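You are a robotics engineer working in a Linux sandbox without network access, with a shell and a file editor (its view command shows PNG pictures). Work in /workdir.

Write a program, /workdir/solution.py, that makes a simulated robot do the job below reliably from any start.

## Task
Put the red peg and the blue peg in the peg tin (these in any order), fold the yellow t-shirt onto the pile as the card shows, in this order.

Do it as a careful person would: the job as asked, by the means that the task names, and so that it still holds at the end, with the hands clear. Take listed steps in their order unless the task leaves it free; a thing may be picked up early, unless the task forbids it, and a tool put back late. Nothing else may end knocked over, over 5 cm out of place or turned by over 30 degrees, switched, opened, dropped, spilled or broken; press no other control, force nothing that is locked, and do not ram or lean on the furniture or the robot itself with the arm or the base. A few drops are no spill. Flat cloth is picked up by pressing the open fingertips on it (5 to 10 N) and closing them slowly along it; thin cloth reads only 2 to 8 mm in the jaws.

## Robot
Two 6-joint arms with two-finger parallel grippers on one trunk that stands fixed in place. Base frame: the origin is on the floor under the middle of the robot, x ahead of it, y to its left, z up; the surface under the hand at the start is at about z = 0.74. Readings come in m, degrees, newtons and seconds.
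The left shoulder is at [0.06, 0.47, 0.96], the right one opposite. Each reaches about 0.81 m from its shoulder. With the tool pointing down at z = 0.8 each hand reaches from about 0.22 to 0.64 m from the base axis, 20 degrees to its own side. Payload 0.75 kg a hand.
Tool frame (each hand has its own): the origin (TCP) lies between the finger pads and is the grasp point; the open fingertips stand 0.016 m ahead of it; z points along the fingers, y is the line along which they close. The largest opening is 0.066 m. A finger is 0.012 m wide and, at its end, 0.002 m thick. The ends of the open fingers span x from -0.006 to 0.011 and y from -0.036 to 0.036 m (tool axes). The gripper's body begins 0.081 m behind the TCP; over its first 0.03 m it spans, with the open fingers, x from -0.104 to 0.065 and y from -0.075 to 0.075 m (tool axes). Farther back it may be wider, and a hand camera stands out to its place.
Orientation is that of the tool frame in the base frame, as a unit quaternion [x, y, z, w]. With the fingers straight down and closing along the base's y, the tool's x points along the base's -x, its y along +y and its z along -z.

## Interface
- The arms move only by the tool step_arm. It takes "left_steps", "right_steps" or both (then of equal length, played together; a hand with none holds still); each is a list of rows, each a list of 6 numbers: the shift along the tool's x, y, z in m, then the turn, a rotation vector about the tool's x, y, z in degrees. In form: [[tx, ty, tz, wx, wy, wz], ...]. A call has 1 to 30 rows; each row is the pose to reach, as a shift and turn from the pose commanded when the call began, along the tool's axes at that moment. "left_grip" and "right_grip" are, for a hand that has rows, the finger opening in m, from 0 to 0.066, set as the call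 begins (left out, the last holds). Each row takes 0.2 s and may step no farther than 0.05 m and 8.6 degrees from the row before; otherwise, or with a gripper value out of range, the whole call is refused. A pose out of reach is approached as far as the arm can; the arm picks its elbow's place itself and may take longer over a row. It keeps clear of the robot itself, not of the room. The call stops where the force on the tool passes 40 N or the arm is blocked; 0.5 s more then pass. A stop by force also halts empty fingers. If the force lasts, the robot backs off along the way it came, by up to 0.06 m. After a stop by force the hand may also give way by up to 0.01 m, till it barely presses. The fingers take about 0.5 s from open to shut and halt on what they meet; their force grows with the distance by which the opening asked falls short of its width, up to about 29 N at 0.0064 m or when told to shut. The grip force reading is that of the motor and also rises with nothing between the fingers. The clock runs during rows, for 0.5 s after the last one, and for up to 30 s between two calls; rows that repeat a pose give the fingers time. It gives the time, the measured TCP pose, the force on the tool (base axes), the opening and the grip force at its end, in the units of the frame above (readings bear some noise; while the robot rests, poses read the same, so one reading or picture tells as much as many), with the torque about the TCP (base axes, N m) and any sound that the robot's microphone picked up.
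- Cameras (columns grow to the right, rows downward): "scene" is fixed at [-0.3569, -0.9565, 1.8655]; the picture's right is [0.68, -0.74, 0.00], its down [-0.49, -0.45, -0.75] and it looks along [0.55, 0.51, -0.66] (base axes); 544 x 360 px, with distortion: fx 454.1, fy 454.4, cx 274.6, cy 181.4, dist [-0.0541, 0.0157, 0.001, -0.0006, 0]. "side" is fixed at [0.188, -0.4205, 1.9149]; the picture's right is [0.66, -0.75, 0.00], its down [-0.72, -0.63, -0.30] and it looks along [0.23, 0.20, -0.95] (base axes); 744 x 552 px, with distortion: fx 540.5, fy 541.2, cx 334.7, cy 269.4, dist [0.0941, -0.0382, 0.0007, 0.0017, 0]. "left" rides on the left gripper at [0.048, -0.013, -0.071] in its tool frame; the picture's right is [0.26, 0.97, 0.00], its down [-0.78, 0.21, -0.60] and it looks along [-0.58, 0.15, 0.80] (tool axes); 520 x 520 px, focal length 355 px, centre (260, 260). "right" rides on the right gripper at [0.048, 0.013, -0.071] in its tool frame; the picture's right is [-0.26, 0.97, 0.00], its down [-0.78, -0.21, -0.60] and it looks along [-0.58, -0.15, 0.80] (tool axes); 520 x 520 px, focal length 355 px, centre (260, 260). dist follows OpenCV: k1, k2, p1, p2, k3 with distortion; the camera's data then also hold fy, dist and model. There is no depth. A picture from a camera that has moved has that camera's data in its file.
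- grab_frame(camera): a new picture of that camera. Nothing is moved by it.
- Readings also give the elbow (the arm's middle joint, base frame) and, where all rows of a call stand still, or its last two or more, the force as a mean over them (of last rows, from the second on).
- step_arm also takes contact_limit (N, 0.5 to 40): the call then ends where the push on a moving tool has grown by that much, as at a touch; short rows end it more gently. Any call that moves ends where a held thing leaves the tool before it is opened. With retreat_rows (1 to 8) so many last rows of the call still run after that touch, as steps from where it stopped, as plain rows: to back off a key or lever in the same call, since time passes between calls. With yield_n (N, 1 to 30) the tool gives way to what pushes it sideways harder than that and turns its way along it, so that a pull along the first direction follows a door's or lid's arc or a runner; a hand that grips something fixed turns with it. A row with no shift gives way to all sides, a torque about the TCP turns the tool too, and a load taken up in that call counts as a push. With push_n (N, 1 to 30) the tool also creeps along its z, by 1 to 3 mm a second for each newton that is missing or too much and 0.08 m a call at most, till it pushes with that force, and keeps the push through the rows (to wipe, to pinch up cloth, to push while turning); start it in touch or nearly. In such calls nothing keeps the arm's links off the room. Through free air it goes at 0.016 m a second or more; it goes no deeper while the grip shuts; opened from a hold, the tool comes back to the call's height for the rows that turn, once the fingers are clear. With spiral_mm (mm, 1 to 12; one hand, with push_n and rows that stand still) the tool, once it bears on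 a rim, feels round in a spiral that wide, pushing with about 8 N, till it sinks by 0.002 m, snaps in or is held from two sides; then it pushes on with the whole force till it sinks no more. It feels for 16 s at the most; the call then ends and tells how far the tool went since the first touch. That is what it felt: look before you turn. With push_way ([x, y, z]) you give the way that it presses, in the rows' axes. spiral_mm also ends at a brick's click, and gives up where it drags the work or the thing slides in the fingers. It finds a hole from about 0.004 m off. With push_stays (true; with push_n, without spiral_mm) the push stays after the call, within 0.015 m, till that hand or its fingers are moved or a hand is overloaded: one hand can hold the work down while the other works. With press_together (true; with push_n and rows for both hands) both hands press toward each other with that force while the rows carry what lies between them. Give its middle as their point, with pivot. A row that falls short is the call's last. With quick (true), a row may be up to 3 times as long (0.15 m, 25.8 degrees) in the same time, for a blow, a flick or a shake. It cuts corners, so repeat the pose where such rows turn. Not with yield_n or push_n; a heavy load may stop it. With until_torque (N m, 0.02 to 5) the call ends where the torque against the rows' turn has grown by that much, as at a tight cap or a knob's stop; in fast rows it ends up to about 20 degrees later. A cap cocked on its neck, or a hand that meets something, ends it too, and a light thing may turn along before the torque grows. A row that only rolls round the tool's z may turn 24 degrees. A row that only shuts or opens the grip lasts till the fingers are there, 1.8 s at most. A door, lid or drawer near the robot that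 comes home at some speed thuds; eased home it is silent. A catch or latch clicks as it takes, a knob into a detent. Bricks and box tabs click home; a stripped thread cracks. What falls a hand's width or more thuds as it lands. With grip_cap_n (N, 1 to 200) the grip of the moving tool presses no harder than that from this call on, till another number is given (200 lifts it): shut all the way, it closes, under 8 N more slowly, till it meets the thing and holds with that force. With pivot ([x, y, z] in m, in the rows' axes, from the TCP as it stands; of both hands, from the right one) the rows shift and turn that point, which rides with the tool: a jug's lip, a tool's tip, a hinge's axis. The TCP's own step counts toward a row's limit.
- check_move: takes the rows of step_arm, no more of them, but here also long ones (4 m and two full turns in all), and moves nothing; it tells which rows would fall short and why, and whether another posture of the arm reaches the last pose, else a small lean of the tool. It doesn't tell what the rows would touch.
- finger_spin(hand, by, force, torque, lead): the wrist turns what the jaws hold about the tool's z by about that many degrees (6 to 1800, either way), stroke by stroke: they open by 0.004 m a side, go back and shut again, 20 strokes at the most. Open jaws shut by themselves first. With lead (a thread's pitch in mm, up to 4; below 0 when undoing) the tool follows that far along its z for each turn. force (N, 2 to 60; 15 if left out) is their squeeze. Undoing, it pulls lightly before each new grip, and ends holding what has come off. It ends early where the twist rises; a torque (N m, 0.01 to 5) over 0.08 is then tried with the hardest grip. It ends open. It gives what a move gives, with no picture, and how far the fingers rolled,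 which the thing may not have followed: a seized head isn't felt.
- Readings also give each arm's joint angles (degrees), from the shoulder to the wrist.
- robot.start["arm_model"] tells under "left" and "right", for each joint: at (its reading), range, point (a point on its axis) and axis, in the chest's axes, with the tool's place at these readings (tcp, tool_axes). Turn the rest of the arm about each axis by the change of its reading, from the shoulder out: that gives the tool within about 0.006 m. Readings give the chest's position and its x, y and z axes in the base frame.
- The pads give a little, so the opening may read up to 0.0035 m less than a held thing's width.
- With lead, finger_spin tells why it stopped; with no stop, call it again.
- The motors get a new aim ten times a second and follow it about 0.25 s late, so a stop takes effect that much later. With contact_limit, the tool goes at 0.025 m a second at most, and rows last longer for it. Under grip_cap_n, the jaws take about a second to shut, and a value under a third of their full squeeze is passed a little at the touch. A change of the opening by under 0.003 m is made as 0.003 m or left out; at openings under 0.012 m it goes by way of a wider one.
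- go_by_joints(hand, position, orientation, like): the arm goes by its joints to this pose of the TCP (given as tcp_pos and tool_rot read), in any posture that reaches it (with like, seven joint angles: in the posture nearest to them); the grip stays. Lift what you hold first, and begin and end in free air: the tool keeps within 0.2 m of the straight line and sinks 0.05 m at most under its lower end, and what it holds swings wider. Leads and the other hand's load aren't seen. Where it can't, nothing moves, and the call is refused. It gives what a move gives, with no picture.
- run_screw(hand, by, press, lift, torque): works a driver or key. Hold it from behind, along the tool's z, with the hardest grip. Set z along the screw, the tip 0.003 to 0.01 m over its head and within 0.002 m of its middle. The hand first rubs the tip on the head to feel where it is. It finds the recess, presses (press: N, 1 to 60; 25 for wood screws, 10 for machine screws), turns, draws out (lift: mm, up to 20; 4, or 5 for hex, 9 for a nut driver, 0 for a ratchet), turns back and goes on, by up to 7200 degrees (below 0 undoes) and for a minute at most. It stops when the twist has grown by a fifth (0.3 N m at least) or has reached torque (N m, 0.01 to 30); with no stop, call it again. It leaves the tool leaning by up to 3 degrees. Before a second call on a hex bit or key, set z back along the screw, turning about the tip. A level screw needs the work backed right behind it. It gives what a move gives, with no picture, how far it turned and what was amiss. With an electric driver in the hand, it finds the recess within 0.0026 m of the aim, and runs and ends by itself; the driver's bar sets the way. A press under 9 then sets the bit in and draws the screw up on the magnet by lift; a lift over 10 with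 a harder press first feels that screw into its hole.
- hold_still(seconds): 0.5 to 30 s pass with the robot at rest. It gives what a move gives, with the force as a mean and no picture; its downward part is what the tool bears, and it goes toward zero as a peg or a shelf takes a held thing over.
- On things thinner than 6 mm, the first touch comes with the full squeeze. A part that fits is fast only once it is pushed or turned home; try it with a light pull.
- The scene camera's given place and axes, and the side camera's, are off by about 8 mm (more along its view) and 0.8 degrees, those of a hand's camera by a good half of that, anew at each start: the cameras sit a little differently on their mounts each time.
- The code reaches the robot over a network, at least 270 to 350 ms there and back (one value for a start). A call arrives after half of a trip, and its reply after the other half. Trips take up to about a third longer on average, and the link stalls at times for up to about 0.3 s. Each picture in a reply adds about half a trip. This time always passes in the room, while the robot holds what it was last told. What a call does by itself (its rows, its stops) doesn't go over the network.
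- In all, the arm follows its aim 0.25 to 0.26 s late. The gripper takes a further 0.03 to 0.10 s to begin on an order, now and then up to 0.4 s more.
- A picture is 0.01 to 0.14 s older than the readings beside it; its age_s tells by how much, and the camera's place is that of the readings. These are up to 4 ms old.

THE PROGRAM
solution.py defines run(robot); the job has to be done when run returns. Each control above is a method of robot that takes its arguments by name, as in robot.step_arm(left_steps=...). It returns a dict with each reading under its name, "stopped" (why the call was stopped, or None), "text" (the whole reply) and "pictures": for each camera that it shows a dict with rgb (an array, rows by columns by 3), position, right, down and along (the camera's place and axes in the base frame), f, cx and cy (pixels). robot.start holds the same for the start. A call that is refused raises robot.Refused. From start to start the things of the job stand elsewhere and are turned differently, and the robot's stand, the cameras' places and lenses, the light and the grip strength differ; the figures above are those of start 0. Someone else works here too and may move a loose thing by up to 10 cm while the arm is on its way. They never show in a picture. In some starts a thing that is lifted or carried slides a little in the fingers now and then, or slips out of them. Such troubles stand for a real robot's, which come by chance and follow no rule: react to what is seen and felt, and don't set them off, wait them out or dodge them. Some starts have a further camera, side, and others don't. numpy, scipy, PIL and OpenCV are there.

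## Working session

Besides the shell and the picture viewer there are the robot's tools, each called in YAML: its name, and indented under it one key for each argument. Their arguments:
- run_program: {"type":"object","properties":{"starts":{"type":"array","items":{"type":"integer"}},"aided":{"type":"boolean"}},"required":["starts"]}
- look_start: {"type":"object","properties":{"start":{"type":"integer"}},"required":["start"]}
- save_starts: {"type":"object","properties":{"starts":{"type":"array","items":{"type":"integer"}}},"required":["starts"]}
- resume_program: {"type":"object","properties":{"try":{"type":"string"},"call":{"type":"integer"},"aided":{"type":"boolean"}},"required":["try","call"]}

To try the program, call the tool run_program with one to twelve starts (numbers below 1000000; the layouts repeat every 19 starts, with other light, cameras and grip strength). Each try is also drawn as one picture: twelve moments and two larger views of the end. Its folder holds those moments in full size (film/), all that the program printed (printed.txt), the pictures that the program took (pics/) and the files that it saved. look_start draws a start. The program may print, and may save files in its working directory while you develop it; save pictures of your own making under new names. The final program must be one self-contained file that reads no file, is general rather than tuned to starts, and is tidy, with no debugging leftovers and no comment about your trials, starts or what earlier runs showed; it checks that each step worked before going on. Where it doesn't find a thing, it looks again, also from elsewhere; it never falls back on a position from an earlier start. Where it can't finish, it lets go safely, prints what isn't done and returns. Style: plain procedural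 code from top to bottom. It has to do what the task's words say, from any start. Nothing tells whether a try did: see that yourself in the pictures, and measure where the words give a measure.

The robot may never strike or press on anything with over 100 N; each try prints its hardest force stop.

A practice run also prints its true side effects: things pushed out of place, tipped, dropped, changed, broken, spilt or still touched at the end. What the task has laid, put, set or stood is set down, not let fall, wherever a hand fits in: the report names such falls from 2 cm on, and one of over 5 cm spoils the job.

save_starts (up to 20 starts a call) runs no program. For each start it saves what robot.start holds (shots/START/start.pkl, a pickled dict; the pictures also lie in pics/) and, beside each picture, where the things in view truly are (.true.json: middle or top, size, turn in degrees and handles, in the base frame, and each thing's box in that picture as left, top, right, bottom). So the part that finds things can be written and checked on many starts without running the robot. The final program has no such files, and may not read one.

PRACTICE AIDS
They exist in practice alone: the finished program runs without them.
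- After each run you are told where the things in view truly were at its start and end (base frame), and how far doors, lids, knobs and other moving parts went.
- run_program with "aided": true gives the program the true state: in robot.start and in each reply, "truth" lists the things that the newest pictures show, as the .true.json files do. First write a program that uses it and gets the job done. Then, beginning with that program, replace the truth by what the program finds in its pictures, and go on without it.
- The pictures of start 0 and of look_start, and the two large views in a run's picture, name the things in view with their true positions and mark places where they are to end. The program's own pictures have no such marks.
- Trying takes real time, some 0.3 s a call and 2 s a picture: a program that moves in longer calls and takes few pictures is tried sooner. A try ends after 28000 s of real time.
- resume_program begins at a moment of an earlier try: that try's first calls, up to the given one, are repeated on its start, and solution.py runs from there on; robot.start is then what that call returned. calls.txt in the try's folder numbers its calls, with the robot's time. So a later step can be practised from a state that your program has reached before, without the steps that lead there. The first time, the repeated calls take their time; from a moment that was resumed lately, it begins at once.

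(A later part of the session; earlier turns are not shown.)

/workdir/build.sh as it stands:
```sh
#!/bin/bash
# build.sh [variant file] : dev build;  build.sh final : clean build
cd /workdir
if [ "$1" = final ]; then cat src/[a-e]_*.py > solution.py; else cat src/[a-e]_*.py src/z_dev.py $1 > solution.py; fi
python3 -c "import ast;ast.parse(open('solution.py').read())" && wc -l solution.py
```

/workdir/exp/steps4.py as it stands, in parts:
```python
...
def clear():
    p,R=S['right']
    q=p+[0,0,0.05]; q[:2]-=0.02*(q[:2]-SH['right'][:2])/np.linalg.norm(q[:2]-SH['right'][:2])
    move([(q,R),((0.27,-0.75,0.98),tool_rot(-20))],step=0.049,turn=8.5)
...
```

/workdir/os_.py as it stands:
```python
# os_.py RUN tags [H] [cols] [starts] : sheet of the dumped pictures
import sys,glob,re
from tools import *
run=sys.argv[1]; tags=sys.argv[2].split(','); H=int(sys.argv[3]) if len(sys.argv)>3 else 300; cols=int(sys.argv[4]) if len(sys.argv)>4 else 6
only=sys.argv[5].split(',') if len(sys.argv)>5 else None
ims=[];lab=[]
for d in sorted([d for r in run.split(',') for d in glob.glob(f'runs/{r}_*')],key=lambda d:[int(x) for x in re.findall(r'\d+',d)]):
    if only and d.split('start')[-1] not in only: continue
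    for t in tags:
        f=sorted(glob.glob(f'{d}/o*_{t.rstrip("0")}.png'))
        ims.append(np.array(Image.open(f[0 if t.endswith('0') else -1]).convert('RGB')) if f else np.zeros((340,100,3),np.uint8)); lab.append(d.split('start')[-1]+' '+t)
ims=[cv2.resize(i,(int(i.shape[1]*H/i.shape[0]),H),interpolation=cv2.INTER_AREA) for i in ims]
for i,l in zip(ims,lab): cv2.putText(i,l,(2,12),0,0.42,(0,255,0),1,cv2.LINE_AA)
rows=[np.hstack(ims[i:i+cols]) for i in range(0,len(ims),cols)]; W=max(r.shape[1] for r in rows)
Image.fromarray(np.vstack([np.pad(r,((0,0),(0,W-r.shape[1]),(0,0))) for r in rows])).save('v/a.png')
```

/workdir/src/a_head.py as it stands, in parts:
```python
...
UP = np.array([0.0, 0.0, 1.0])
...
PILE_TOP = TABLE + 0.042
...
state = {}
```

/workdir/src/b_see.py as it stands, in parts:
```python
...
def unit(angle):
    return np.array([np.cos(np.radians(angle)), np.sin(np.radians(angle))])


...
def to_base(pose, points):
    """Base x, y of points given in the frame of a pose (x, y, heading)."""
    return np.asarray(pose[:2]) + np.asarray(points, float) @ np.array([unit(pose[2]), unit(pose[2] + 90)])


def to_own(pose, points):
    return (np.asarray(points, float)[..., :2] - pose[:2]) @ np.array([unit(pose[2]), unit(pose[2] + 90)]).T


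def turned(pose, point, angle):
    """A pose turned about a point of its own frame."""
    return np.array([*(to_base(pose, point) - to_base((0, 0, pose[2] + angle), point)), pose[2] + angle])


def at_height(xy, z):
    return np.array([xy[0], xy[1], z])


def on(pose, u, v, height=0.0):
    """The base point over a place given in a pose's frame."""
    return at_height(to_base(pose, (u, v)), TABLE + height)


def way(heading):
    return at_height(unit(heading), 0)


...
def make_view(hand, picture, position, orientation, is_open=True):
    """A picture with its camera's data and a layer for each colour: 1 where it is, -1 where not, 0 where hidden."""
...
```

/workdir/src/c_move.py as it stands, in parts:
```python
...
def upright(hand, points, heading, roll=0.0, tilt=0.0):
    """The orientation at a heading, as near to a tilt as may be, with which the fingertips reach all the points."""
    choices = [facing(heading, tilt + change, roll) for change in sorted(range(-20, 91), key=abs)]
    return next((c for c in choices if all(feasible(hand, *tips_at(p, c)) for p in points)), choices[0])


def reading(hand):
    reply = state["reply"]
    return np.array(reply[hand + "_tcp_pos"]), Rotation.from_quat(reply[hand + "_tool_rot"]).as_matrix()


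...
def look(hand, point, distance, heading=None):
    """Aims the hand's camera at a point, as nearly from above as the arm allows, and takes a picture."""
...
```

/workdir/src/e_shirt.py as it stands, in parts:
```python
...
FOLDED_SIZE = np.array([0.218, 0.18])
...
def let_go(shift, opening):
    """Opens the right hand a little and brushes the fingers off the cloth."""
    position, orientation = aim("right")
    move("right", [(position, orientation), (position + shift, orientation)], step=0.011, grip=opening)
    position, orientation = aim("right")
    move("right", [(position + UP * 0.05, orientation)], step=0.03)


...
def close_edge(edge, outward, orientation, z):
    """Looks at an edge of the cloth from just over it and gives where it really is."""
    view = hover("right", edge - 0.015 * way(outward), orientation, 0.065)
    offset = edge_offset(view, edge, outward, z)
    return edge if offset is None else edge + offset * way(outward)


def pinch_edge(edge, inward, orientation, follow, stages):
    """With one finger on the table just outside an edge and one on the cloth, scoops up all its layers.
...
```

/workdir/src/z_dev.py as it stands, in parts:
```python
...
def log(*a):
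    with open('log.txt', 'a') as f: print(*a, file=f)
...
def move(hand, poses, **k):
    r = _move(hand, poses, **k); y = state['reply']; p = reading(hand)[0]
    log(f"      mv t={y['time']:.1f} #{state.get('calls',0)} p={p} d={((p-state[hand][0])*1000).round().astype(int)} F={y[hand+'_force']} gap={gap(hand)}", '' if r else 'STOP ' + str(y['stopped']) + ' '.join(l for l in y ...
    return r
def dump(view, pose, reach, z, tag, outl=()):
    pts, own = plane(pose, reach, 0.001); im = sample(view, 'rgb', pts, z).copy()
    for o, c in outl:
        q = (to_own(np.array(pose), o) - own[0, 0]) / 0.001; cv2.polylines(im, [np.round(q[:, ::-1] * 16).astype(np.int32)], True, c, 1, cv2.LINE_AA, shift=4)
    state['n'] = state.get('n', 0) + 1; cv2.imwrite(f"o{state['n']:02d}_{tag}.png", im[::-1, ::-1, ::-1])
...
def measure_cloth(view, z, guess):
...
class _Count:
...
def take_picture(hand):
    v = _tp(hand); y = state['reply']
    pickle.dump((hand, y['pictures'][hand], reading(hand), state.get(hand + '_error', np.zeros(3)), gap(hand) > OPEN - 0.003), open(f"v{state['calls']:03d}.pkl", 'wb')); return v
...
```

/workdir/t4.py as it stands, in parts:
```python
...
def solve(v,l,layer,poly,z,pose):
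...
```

```bash
cd /workdir && cat > var/tug.py <<'E'

CORNERS = np.array([(1, 1), (1, -1), (-1, -1), (-1, 1)]) * FOLDED_SIZE / 2
def askew(packet, pile):
    return np.abs(to_own(pile, to_base(packet, CORNERS)) - CORNERS).max()

def plan_tug(packet, size, pile):
    best = (askew(packet, pile), None)
    places = [((-size[0] / 2, v), 180) for v in np.arange(-0.06, 0.061, 0.01)]
    if SIDES: places += [((u, side * size[1] / 2), 90 * side) for u in np.arange(-0.08, 0.061, 0.01) for side in (-1, 1)]
    for (edge, outward), angle, length in product(places, range(-40, 41, 10), np.arange(0.008, 0.041, 0.004)):
        arm = edge - 0.02 * unit(outward) - (-0.018, 0)
        swing = np.array([-arm[1], arm[0]]) / 0.076
        pull = length * unit(outward + angle)
        shift = np.linalg.solve(np.eye(2) + np.outer(swing, swing), pull)
        after = turned(np.array([*to_base(packet, shift), packet[2]]), (-0.018, 0), np.degrees(swing @ shift / 0.076))
        cost = askew(after, pile) + 0.03 * length + 0.00003 * abs(angle)
        if cost < best[0]:
            best = (cost, (np.array(edge), outward, pull, after))
    return best

def tug(packet, edge, outward, pull):
    inward = way(packet[2] + outward + 180)
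    point = on(packet, *edge, 0.043)
    if outward == 180:
        first = upright("right", [point + 0.016 * inward], packet[2], -90, TILT)
    else:
        first = upright("right", [point + 0.016 * inward], packet[2])
    log('TUG', edge, outward, pull, first[:, 2])
    point = close_edge(point, packet[2] + outward, first, PILE_TOP + 0.015)
    grip = pinch_edge(point, inward, first, FOLLOW, STAGES)
    dump(take_picture("right"), pile0, (0.17, 0.15), PILE_TOP + .012, 'held')
    shift = at_height(to_base((0, 0, packet[2]), pull), 0)
    position = reading("right")[0]
    move("right", [(position + UP * LIFT, first), (position + UP * LIFT + shift * (1 + EXTRA / np.linalg.norm(shift)), first), (position + UP * 0.008 + shift * (1 + EXTRA / np.linalg.norm(shift)), first)], step=0.01)
    let_go(-0.03 * inward + UP * 0.012, 0.035)

SIDES, TILT, FOLLOW, STAGES, LIFT, EXTRA, ROUNDS = False, 7, 0.8, [0.05, 0.035, 0.022], 0.02, 0.008, 1
def run(robot):
    global pile0
    robot = _Count(robot)
    state.clear(); state.update(robot=robot, reply=robot.start)
    L = open(f'/workdir/runs/{SRC}_start{K}/log.txt').read()
    A = lambda s: np.array(s.split(), float)
    state['right_error'] = A(re.findall(r'ERR right \[(.*?)\]', L)[-1])
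    p, d = map(A, re.findall(r' p=\[(.*?)\] d=\[(.*?)\]', L)[-1])
    state['right'] = (p - d / 1000, reading('right')[1]); state['left'] = reading('left')
    import glob
    for f in sorted(glob.glob(f'/workdir/runs/{SRC}_start{K}/v*.pkl'))[-12:]:
        h, pic, rd, e, o = pickle.load(open(f, 'rb'))
        if h == 'right' and o: make_view(h, pic, *rd)
    pile = pile0 = A(re.findall(r'find_pile\(view\) -> \[(.*?)\]', L)[-1])
    for n in range(ROUNDS + 1):
        packet, size, _ = measure_cloth(look("right", at_height(pile, PILE_TOP), 0.36, pile[2] + 5), PILE_TOP + 0.012, pile)
        cost, plan = plan_tug(packet, size, pile)
        log('ASKEW', askew(packet, pile), cost, plan)
        if plan is None or n == ROUNDS: break
        tug(packet, *plan[:3])
SRC = '027'
E
./build.sh var/tug.py
```

```text
1180 solution.py
```

resume_program:
  try: "runs/027_start1214"
  call: 271

```text
start 1214: the program ran to its end; ended at 444 s after 17 calls; force stops 0; side effects: none; picture: runs/028_start1214/film.png
truly, at the start (base frame, m): red peg middle [0.328, 0.06, 0.748], turned -82.0 degrees; wash tin top [0.495, 0.12, 0.744], turned -90.0 degrees; blue peg middle [0.392, 0.129, 0.748], turned 123.0 degrees; yellow t-shirt middle [0.531, -0.23, 0.742], its own corners (two of the hem, then the upper outer ends) [[0.309, -0.408, 0.742], [0.291, -0.076, 0.742], [0.633, 0.028, 0.743], [0.659, -0.476, 0.743]], the middle of its top edge [0.734, -0.219, 0.742], 100% lying open; peg tin middle [0.495, 0.12, 0.757], turned -90.0 degrees
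truly, at the end (base frame, m): red peg middle [0.484, 0.138, 0.752], turned -92.0 degrees; wash tin top [0.507, 0.123, 0.744], turned -92.0 degrees; blue peg middle [0.514, 0.125, 0.752], turned 89.0 degrees; yellow t-shirt middle [0.447, -0.619, 0.795], its own corners (two of the hem, then the upper outer ends) [[0.527, -0.558, 0.787], [0.536, -0.65, 0.789], [0.493, -0.552, 0.792], [0.514, -0.648, 0.797]], the middle of its top edge [0.564, -0.598, 0.783], 27% lying open; folded blue t-shirt middle [0.455, -0.607, 0.771], turned -76.0 degrees; folded green t-shirt middle [0.465, -0.594, 0.75], turned -78.0 degrees
```

```bash
cd /workdir; cat runs/028_start1214/log.txt | cut -c1-170; cat > sh.py <<'E'
# sh.py DIR... : all dumped pictures of some tries
import sys,glob,cv2,numpy as np
rows=[[cv2.imread(f) for f in sorted(glob.glob(d+'/o*.png'))] for d in sys.argv[1:]]
rows=[np.hstack([cv2.resize(i,(int(i.shape[1]*420/i.shape[0]),420)) for i in r]) for r in rows]; W=max(r.shape[1] for r in rows)
cv2.imwrite('v/a.png',np.vstack([np.pad(r,((0,0),(0,W-r.shape[1]),(0,0))) for r in rows]))
E
python3 sh.py runs/028_start1214
```

```text
      mv t=420.4 #1 p=[ 0.4319 -0.597   1.0439] d=[  1   0 -10] F=[13.1, -3.3, 3.6] gap=0.066  
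FINAL [16. -3.] -7.5 [222. 182.] 0.794
420.4 #2 measure_cloth(view,0.7940,[ 0.458 -0.617 15.208]) -> ([ 0.474 -0.616  7.708],[0.222 0.182],#)
ASKEW 0.02890126876212297 0.002730705139651752 (array([-0.1112,  0.04  ]), 180, array([-0.0208, -0.012 ]), array([ 0.459 , -0.6175, 15.3995]))
TUG [-0.1112  0.04  ] 180 [-0.0208 -0.012 ] [ 0.1208  0.0163 -0.9925]
      mv t=423.8 #3 p=[ 0.3753 -0.5914  0.8638] d=[ 4 -2  0] F=[2.3, 0.0, 3.7] gap=0.066  
423.8 #4 edge_offset(view,[ 0.359 -0.591  0.783],187.7080,0.7970) -> -0.0090
      mv t=425.4 #5 p=[ 0.3884 -0.5869  0.83  ] d=[-2  0 -3] F=[-6.8, 1.9, 2.5] gap=0.066  
      mv t=426.6 #6 p=[ 0.3943 -0.5889  0.8141] d=[ 4 -2 -1] F=[1.2, -0.3, 4.0] gap=0.0658  
      mv t=428.1 #7 p=[ 0.3943 -0.5877  0.8024] d=[ 7 -3  1] F=[-0.5, -0.4, 8.6] gap=0.0658  
428.1 #7 press([ 0.39  -0.587  0.803],#,5.5000) -> [-0.003  0.002 -0.002]
      mv t=429.6 #8 p=[ 0.3965 -0.5878  0.8014] d=[ 4 -3  1] F=[-6.6, 0.9, 10.7] gap=0.0499  
      mv t=431.1 #9 p=[ 0.4023 -0.5875  0.8016] d=[ 6 -4  3] F=[-5.1, 0.1, 13.5] gap=0.0349  
      mv t=432.9 #10 p=[ 0.408  -0.5873  0.8023] d=[ 7 -4  4] F=[-2.3, 0.1, 15.5] gap=0.0211  
      mv t=434.4 #11 p=[ 0.4113 -0.5867  0.8024] d=[ 6 -4  5] F=[-6.4, 1.2, 18.4] gap=0.0085  
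434.4 #11 pinch_edge([ 0.368 -0.59   0.783],[0.991 0.134 0.   ],#,0.8000,(0.0500,0.0350,0.0220)) -> [ 0.407 -0.584  0.783]
      mv t=437.6 #13 p=[ 0.3905 -0.6072  0.8101] d=[ 5 -1  0] F=[2.2, 0.2, 4.8] gap=0.0081  
      mv t=439.3 #14 p=[ 0.3598 -0.6103  0.814 ] d=[ 4  0 -8] F=[7.0, -2.2, -4.0] gap=0.0352  
      mv t=440.6 #15 p=[ 0.3535 -0.6064  0.8603] d=[ -3   4 -12] F=[0.4, 0.2, -6.0] gap=0.0351  
      mv t=443.4 #16 p=[ 0.4285 -0.5962  1.0478] d=[-2  1 -6] F=[-9.8, 1.4, -4.5] gap=0.066  
FINAL [ 2. -9.] -5.5 [225. 174.] 0.862
443.4 #17 measure_cloth(view,0.7940,[ 0.458 -0.617 15.208]) -> ([ 0.462 -0.625  9.708],[0.225 0.174],#)
ASKEW 0.019520739860213063 0.008452779475137348 (array([-0.1126,  0.06  ]), 180, array([-0.0139, -0.008 ]), array([ 0.4538, -0.6254, 15.1855]))
```

View /workdir/v/a.png

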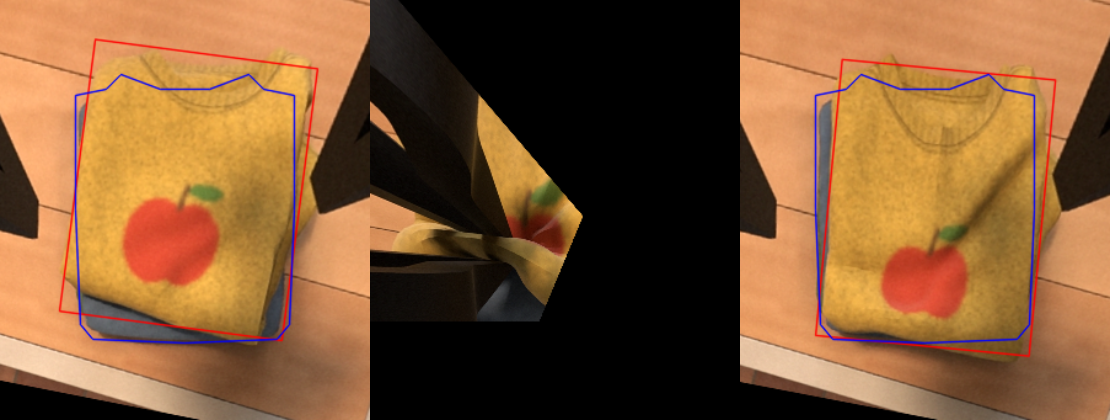

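```bash
cd /workdir && sed -i 's/range(-40, 41, 10), np.arange(0.008/ANGLES, np.arange(0.008/; s/^SRC = .027./SRC = "027"; ANGLES = [0]/' var/tug.py && sed -i "/'held')/d" var/tug.py && ./build.sh var/tug.py
```

```text
1179 solution.py
```

resume_program:
  try: "runs/027_start1214"
  call: 271

```text
start 1214: the program ran to its end; ended at 443 s after 16 calls; force stops 0; side effects: none; picture: runs/029_start1214/film.png
truly, at the start (base frame, m): red peg middle [0.328, 0.06, 0.748], turned -82.0 degrees; wash tin top [0.495, 0.12, 0.744], turned -90.0 degrees; blue peg middle [0.392, 0.129, 0.748], turned 123.0 degrees; yellow t-shirt middle [0.531, -0.23, 0.742], its own corners (two of the hem, then the upper outer ends) [[0.309, -0.408, 0.742], [0.291, -0.076, 0.742], [0.633, 0.028, 0.743], [0.659, -0.476, 0.743]], the middle of its top edge [0.734, -0.219, 0.742], 100% lying open; peg tin middle [0.495, 0.12, 0.757], turned -90.0 degrees
truly, at the end (base frame, m): red peg middle [0.484, 0.138, 0.752], turned -92.0 degrees; wash tin top [0.507, 0.123, 0.744], turned -92.0 degrees; blue peg middle [0.514, 0.125, 0.752], turned 89.0 degrees; yellow t-shirt middle [0.448, -0.606, 0.795], its own corners (two of the hem, then the upper outer ends) [[0.53, -0.55, 0.788], [0.536, -0.643, 0.791], [0.497, -0.542, 0.792], [0.512, -0.638, 0.797]], the middle of its top edge [0.567, -0.586, 0.783], 27% lying open; folded blue t-shirt middle [0.455, -0.606, 0.771], turned -76.0 degrees; folded green t-shirt middle [0.465, -0.594, 0.75], turned -78.0 degrees
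```

resume_program:
  try: "runs/027_start1215"
  call: 199

```text
start 1215: the program ran to its end; ended at 358 s after 16 calls; force stops 0; side effects: none; picture: runs/030_start1215/film.png
truly, at the start (base frame, m): red peg middle [0.461, 0.207, 0.748], turned 179.0 degrees; wash tin top [0.545, 0.07, 0.744], turned -90.0 degrees; blue peg middle [0.437, 0.077, 0.748], turned 42.0 degrees; yellow t-shirt middle [0.581, -0.28, 0.742], its own corners (two of the hem, then the upper outer ends) [[0.359, -0.458, 0.742], [0.341, -0.126, 0.742], [0.683, -0.022, 0.743], [0.709, -0.526, 0.743]], the middle of its top edge [0.784, -0.269, 0.742], 100% lying open; peg tin middle [0.545, 0.07, 0.757], turned -90.0 degrees
truly, at the end (base frame, m): red peg middle [0.556, 0.072, 0.752], turned -87.0 degrees; wash tin top [0.532, 0.073, 0.744], turned -87.0 degrees; blue peg middle [0.526, 0.07, 0.752], turned 91.0 degrees; yellow t-shirt middle [0.499, -0.683, 0.794], its own corners (two of the hem, then the upper outer ends) [[0.561, -0.58, 0.789], [0.593, -0.652, 0.79], [0.526, -0.624, 0.79], [0.566, -0.692, 0.797]], the middle of its top edge [0.591, -0.63, 0.784], 25% lying open; folded blue t-shirt middle [0.509, -0.669, 0.771], turned -61.0 degrees; folded green t-shirt middle [0.515, -0.665, 0.75], turned -64.0 degrees
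```

```bash
cd /workdir; grep -hE "FINAL|TUG|ASKEW|STOP|pinch_edge" runs/029_*/log.txt runs/030_*/log.txt | cut -c1-170; python3 sh.py runs/029_* runs/030_*
```

```text
FINAL [16. -3.] -8.0 [223. 182.] 0.794
ASKEW 0.030058299531232777 0.01349981308023678 (array([-0.1113,  0.06  ]), 180, array([-0.016,  0.   ]), array([ 0.4619, -0.6111, 10.9374]))
TUG [-0.1113  0.06  ] 180 [-0.016  0.   ] [ 0.1209  0.0153 -0.9925]
434.1 #11 pinch_edge([ 0.369 -0.568  0.783],[0.992 0.125 0.   ],#,0.8000,(0.0500,0.0350,0.0220)) -> [ 0.408 -0.563  0.783]
FINAL [ 4. -0.] -6.5 [228. 185.] 0.823
ASKEW 0.01480942682115119 0.012621343276214166 (array([-0.114,  0.06 ]), 180, array([-0.008,  0.   ]), array([ 0.4554, -0.6144, 10.5227]))
FINAL [ 15. -12.] -7.5 [214. 183.] 0.82
ASKEW 0.027292384420147364 0.005492384928920792 (array([-0.1072,  0.06  ]), 180, array([-0.024,  0.   ]), array([ 0.5147, -0.676 , 26.9369]))
TUG [-0.1072  0.06  ] 180 [-0.024  0.   ] [ 0.1137  0.0439 -0.9925]
347.7 #11 pinch_edge([ 0.415 -0.66   0.783],[0.933 0.36  0.   ],#,0.8000,(0.0500,0.0350,0.0220)) -> [ 0.452 -0.645  0.783]
FINAL [-6. -7.] -2.5 [212. 188.] 0.809
ASKEW 0.011474827195661466 0.011474827195661466 None
```

View /workdir/v/a.png

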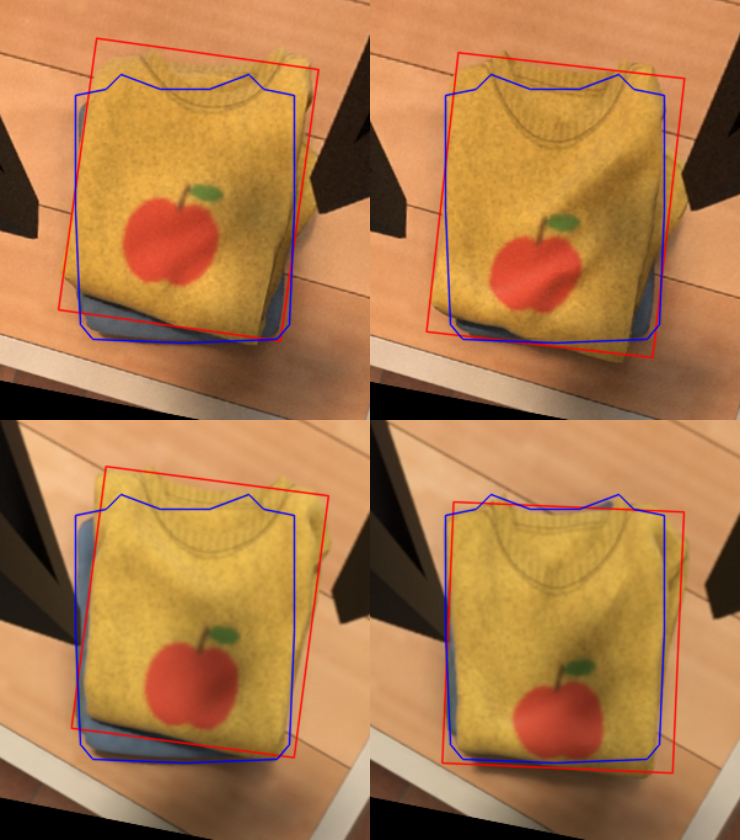

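```bash
cd /workdir && python3 os_.py 027 strip,packet0,packet,final 330 8 1197,1200,1205,1206,1208,1214,1198,1215
```

```text
(no output)
```

View /workdir/v/a.png

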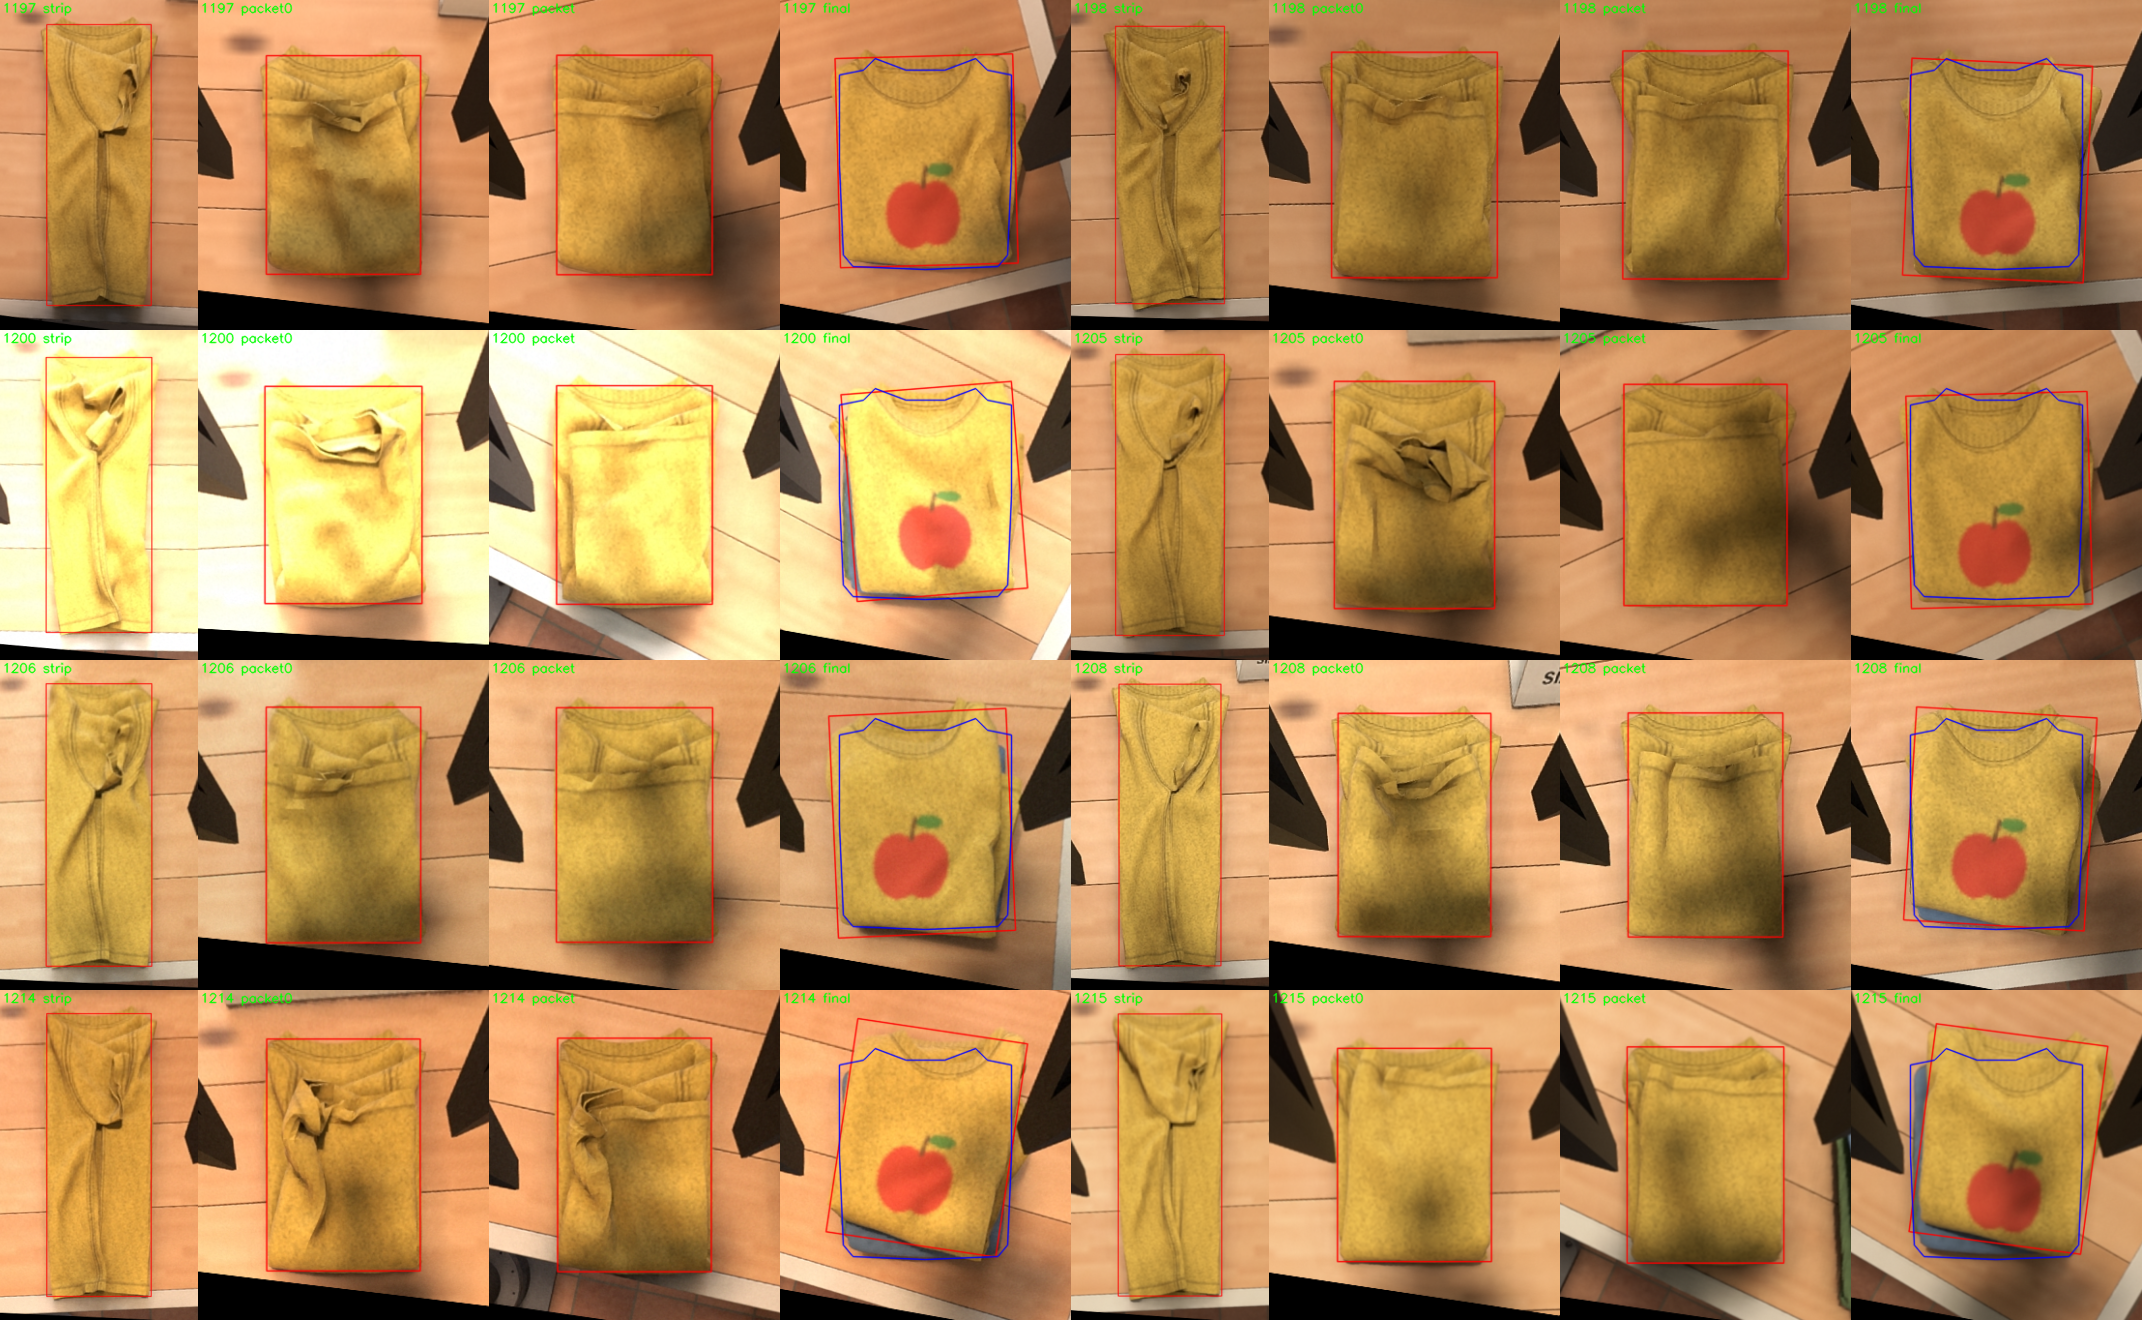

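```bash
cd /workdir; ls; cat build.sh; wc -l src/*; cat src/a_head.py; cat var/tug.py
```

```text
apex.py
build.sh
cstat.py
exp
fin.py
ks.py
os_.py
pg.py
pics
pt.py
rp.py
rs.py
runs
sh.py
shots
show.py
show2.py
sm.sh
solution.py
src
src_bak26
start0
sv.py
t1.py
t10.py
t11.py
t12.py
t13.py
t14.py
t15.py
t16.py
t17.py
t18.py
t19.py
t2.py
t20.py
t21.py
t22.py
t23.py
t24.py
t25.py
t26.py
t27.py
t28.py
t29.py
t3.py
t30.py
t31.py
t32.py
t33.py
t34.py
t4.py
t5.py
t6.py
t7.py
t8.py
t9.py
tools.py
v
var
#!/bin/bash
# build.sh [variant file] : dev build;  build.sh final : clean build
cd /workdir
if [ "$1" = final ]; then cat src/[a-e]_*.py > solution.py; else cat src/[a-e]_*.py src/z_dev.py $1 > solution.py; fi
python3 -c "import ast;ast.parse(open('solution.py').read())" && wc -l solution.py
   43 src/a_head.py
  294 src/b_see.py
  163 src/c_move.py
  153 src/d_pegs.py
  393 src/e_shirt.py
   76 src/z_dev.py
 1122 total
"""Puts two pegs in their tin, then folds a t-shirt onto a pile.

The left hand does the pegs and the right hand the shirt.  Everything is found with the hand
cameras: first from above, then from close by just before the fingers touch it.
"""
from itertools import product

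import cv2
import numpy as np
from scipy.optimize import least_squares
from scipy.spatial.transform import Rotation

TABLE = 0.74
UP = np.array([0.0, 0.0, 1.0])
OPEN = 0.066
TIP = 0.016                                     # the fingertips stand this far ahead of the TCP
SHOULDER = {"left": np.array([0.06, 0.47, 0.96]), "right": np.array([0.06, -0.47, 0.96])}
MIRROR = {"left": -1, "right": 1}

# Outlines in each thing's own frame.  For garments the first axis runs from hem to collar.
HALF_SHIRT = [(0.0, 0.168), (0.262, 0.168), (0.249, 0.21), (0.342, 0.262), (0.415, 0.14),
              (0.435, 0.075), (0.45, 0.06), (0.435, 0.0)]
SHIRT = np.array(HALF_SHIRT + [(u, -v) for u, v in HALF_SHIRT[-2::-1]])
NECK = np.array([0.44, 0.06])                   # the left end of the collar
SLEEVE_GRIP = np.array([0.317, 0.209])          # the place pinched on the left sleeve
SLEEVE_ANGLE = 27.3
HALF_FOLDED = [(-0.108, 0.0), (-0.105, 0.075), (-0.093, 0.085), (0.0, 0.089), (0.093, 0.089), (0.098, 0.064),
               (0.11, 0.052), (0.098, 0.02)]
FOLDED = np.array(HALF_FOLDED + [(u, -v) for u, v in HALF_FOLDED[:0:-1]])
HALF_TIN = [(0.07, 0.029), (0.064, 0.035), (-0.064, 0.035), (-0.07, 0.029)]
TIN = np.array(HALF_TIN + [(-u, -v) for u, v in HALF_TIN])
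TIN_RIM = TABLE + 0.035
PEG_TOP = TABLE + 0.016
PILE_TOP = TABLE + 0.042

FOCAL, CENTRE = 355.0, np.array([260, 260])     # of the hand cameras, in pixels
# The open fingers in the right hand's picture, tip corner first; the left hand's is its mirror image.
FINGERS = [np.array([(141, 222), (155, 248), (103, 580), (-60, 580), (-60, 326)]),
           np.array([(378, 165), (381, 198), (580, 560), (580, 179)])]
# What the left hand's fingers and a peg between them hide of its picture.
HELD_PEG = np.array([(-60, 250), (205, 165), (240, -60), (440, -60), (365, 190), (580, 340), (580, 580), (-60, 580)])

state = {}

CORNERS = np.array([(1, 1), (1, -1), (-1, -1), (-1, 1)]) * FOLDED_SIZE / 2
def askew(packet, pile):
    return np.abs(to_own(pile, to_base(packet, CORNERS)) - CORNERS).max()

def plan_tug(packet, size, pile):
    best = (askew(packet, pile), None)
    places = [((-size[0] / 2, v), 180) for v in np.arange(-0.06, 0.061, 0.01)]
    if SIDES: places += [((u, side * size[1] / 2), 90 * side) for u in np.arange(-0.08, 0.061, 0.01) for side in (-1, 1)]
    for (edge, outward), angle, length in product(places, ANGLES, np.arange(0.008, 0.041, 0.004)):
        arm = edge - 0.02 * unit(outward) - (-0.018, 0)
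        swing = np.array([-arm[1], arm[0]]) / 0.076
        pull = length * unit(outward + angle)
        shift = np.linalg.solve(np.eye(2) + np.outer(swing, swing), pull)
        after = turned(np.array([*to_base(packet, shift), packet[2]]), (-0.018, 0), np.degrees(swing @ shift / 0.076))
        cost = askew(after, pile) + 0.03 * length + 0.00003 * abs(angle)
        if cost < best[0]:
            best = (cost, (np.array(edge), outward, pull, after))
    return best

def tug(packet, edge, outward, pull):
    inward = way(packet[2] + outward + 180)
    point = on(packet, *edge, 0.043)
    if outward == 180:
        first = upright("right", [point + 0.016 * inward], packet[2], -90, TILT)
    else:
        first = upright("right", [point + 0.016 * inward], packet[2])
    log('TUG', edge, outward, pull, first[:, 2])
    point = close_edge(point, packet[2] + outward, first, PILE_TOP + 0.015)
    grip = pinch_edge(point, inward, first, FOLLOW, STAGES)
    shift = at_height(to_base((0, 0, packet[2]), pull), 0)
    position = reading("right")[0]
    move("right", [(position + UP * LIFT, first), (position + UP * LIFT + shift * (1 + EXTRA / np.linalg.norm(shift)), first), (position + UP * 0.008 + shift * (1 + EXTRA / np.linalg.norm(shift)), first)], step=0.01)
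    let_go(-0.03 * inward + UP * 0.012, 0.035)

SIDES, TILT, FOLLOW, STAGES, LIFT, EXTRA, ROUNDS = False, 7, 0.8, [0.05, 0.035, 0.022], 0.02, 0.008, 1
def run(robot):
    global pile0
    robot = _Count(robot)
    state.clear(); state.update(robot=robot, reply=robot.start)
    L = open(f'/workdir/runs/{SRC}_start{K}/log.txt').read()
    A = lambda s: np.array(s.split(), float)
    state['right_error'] = A(re.findall(r'ERR right \[(.*?)\]', L)[-1])
    p, d = map(A, re.findall(r' p=\[(.*?)\] d=\[(.*?)\]', L)[-1])
    state['right'] = (p - d / 1000, reading('right')[1]); state['left'] = reading('left')
    import glob
    for f in sorted(glob.glob(f'/workdir/runs/{SRC}_start{K}/v*.pkl'))[-12:]:
        h, pic, rd, e, o = pickle.load(open(f, 'rb'))
        if h == 'right' and o: make_view(h, pic, *rd)
    pile = pile0 = A(re.findall(r'find_pile\(view\) -> \[(.*?)\]', L)[-1])
    for n in range(ROUNDS + 1):
        packet, size, _ = measure_cloth(look("right", at_height(pile, PILE_TOP), 0.36, pile[2] + 5), PILE_TOP + 0.012, pile)
        cost, plan = plan_tug(packet, size, pile)
        log('ASKEW', askew(packet, pile), cost, plan)
        if plan is None or n == ROUNDS: break
        tug(packet, *plan[:3])
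SRC = "027"; ANGLES = [0]
```

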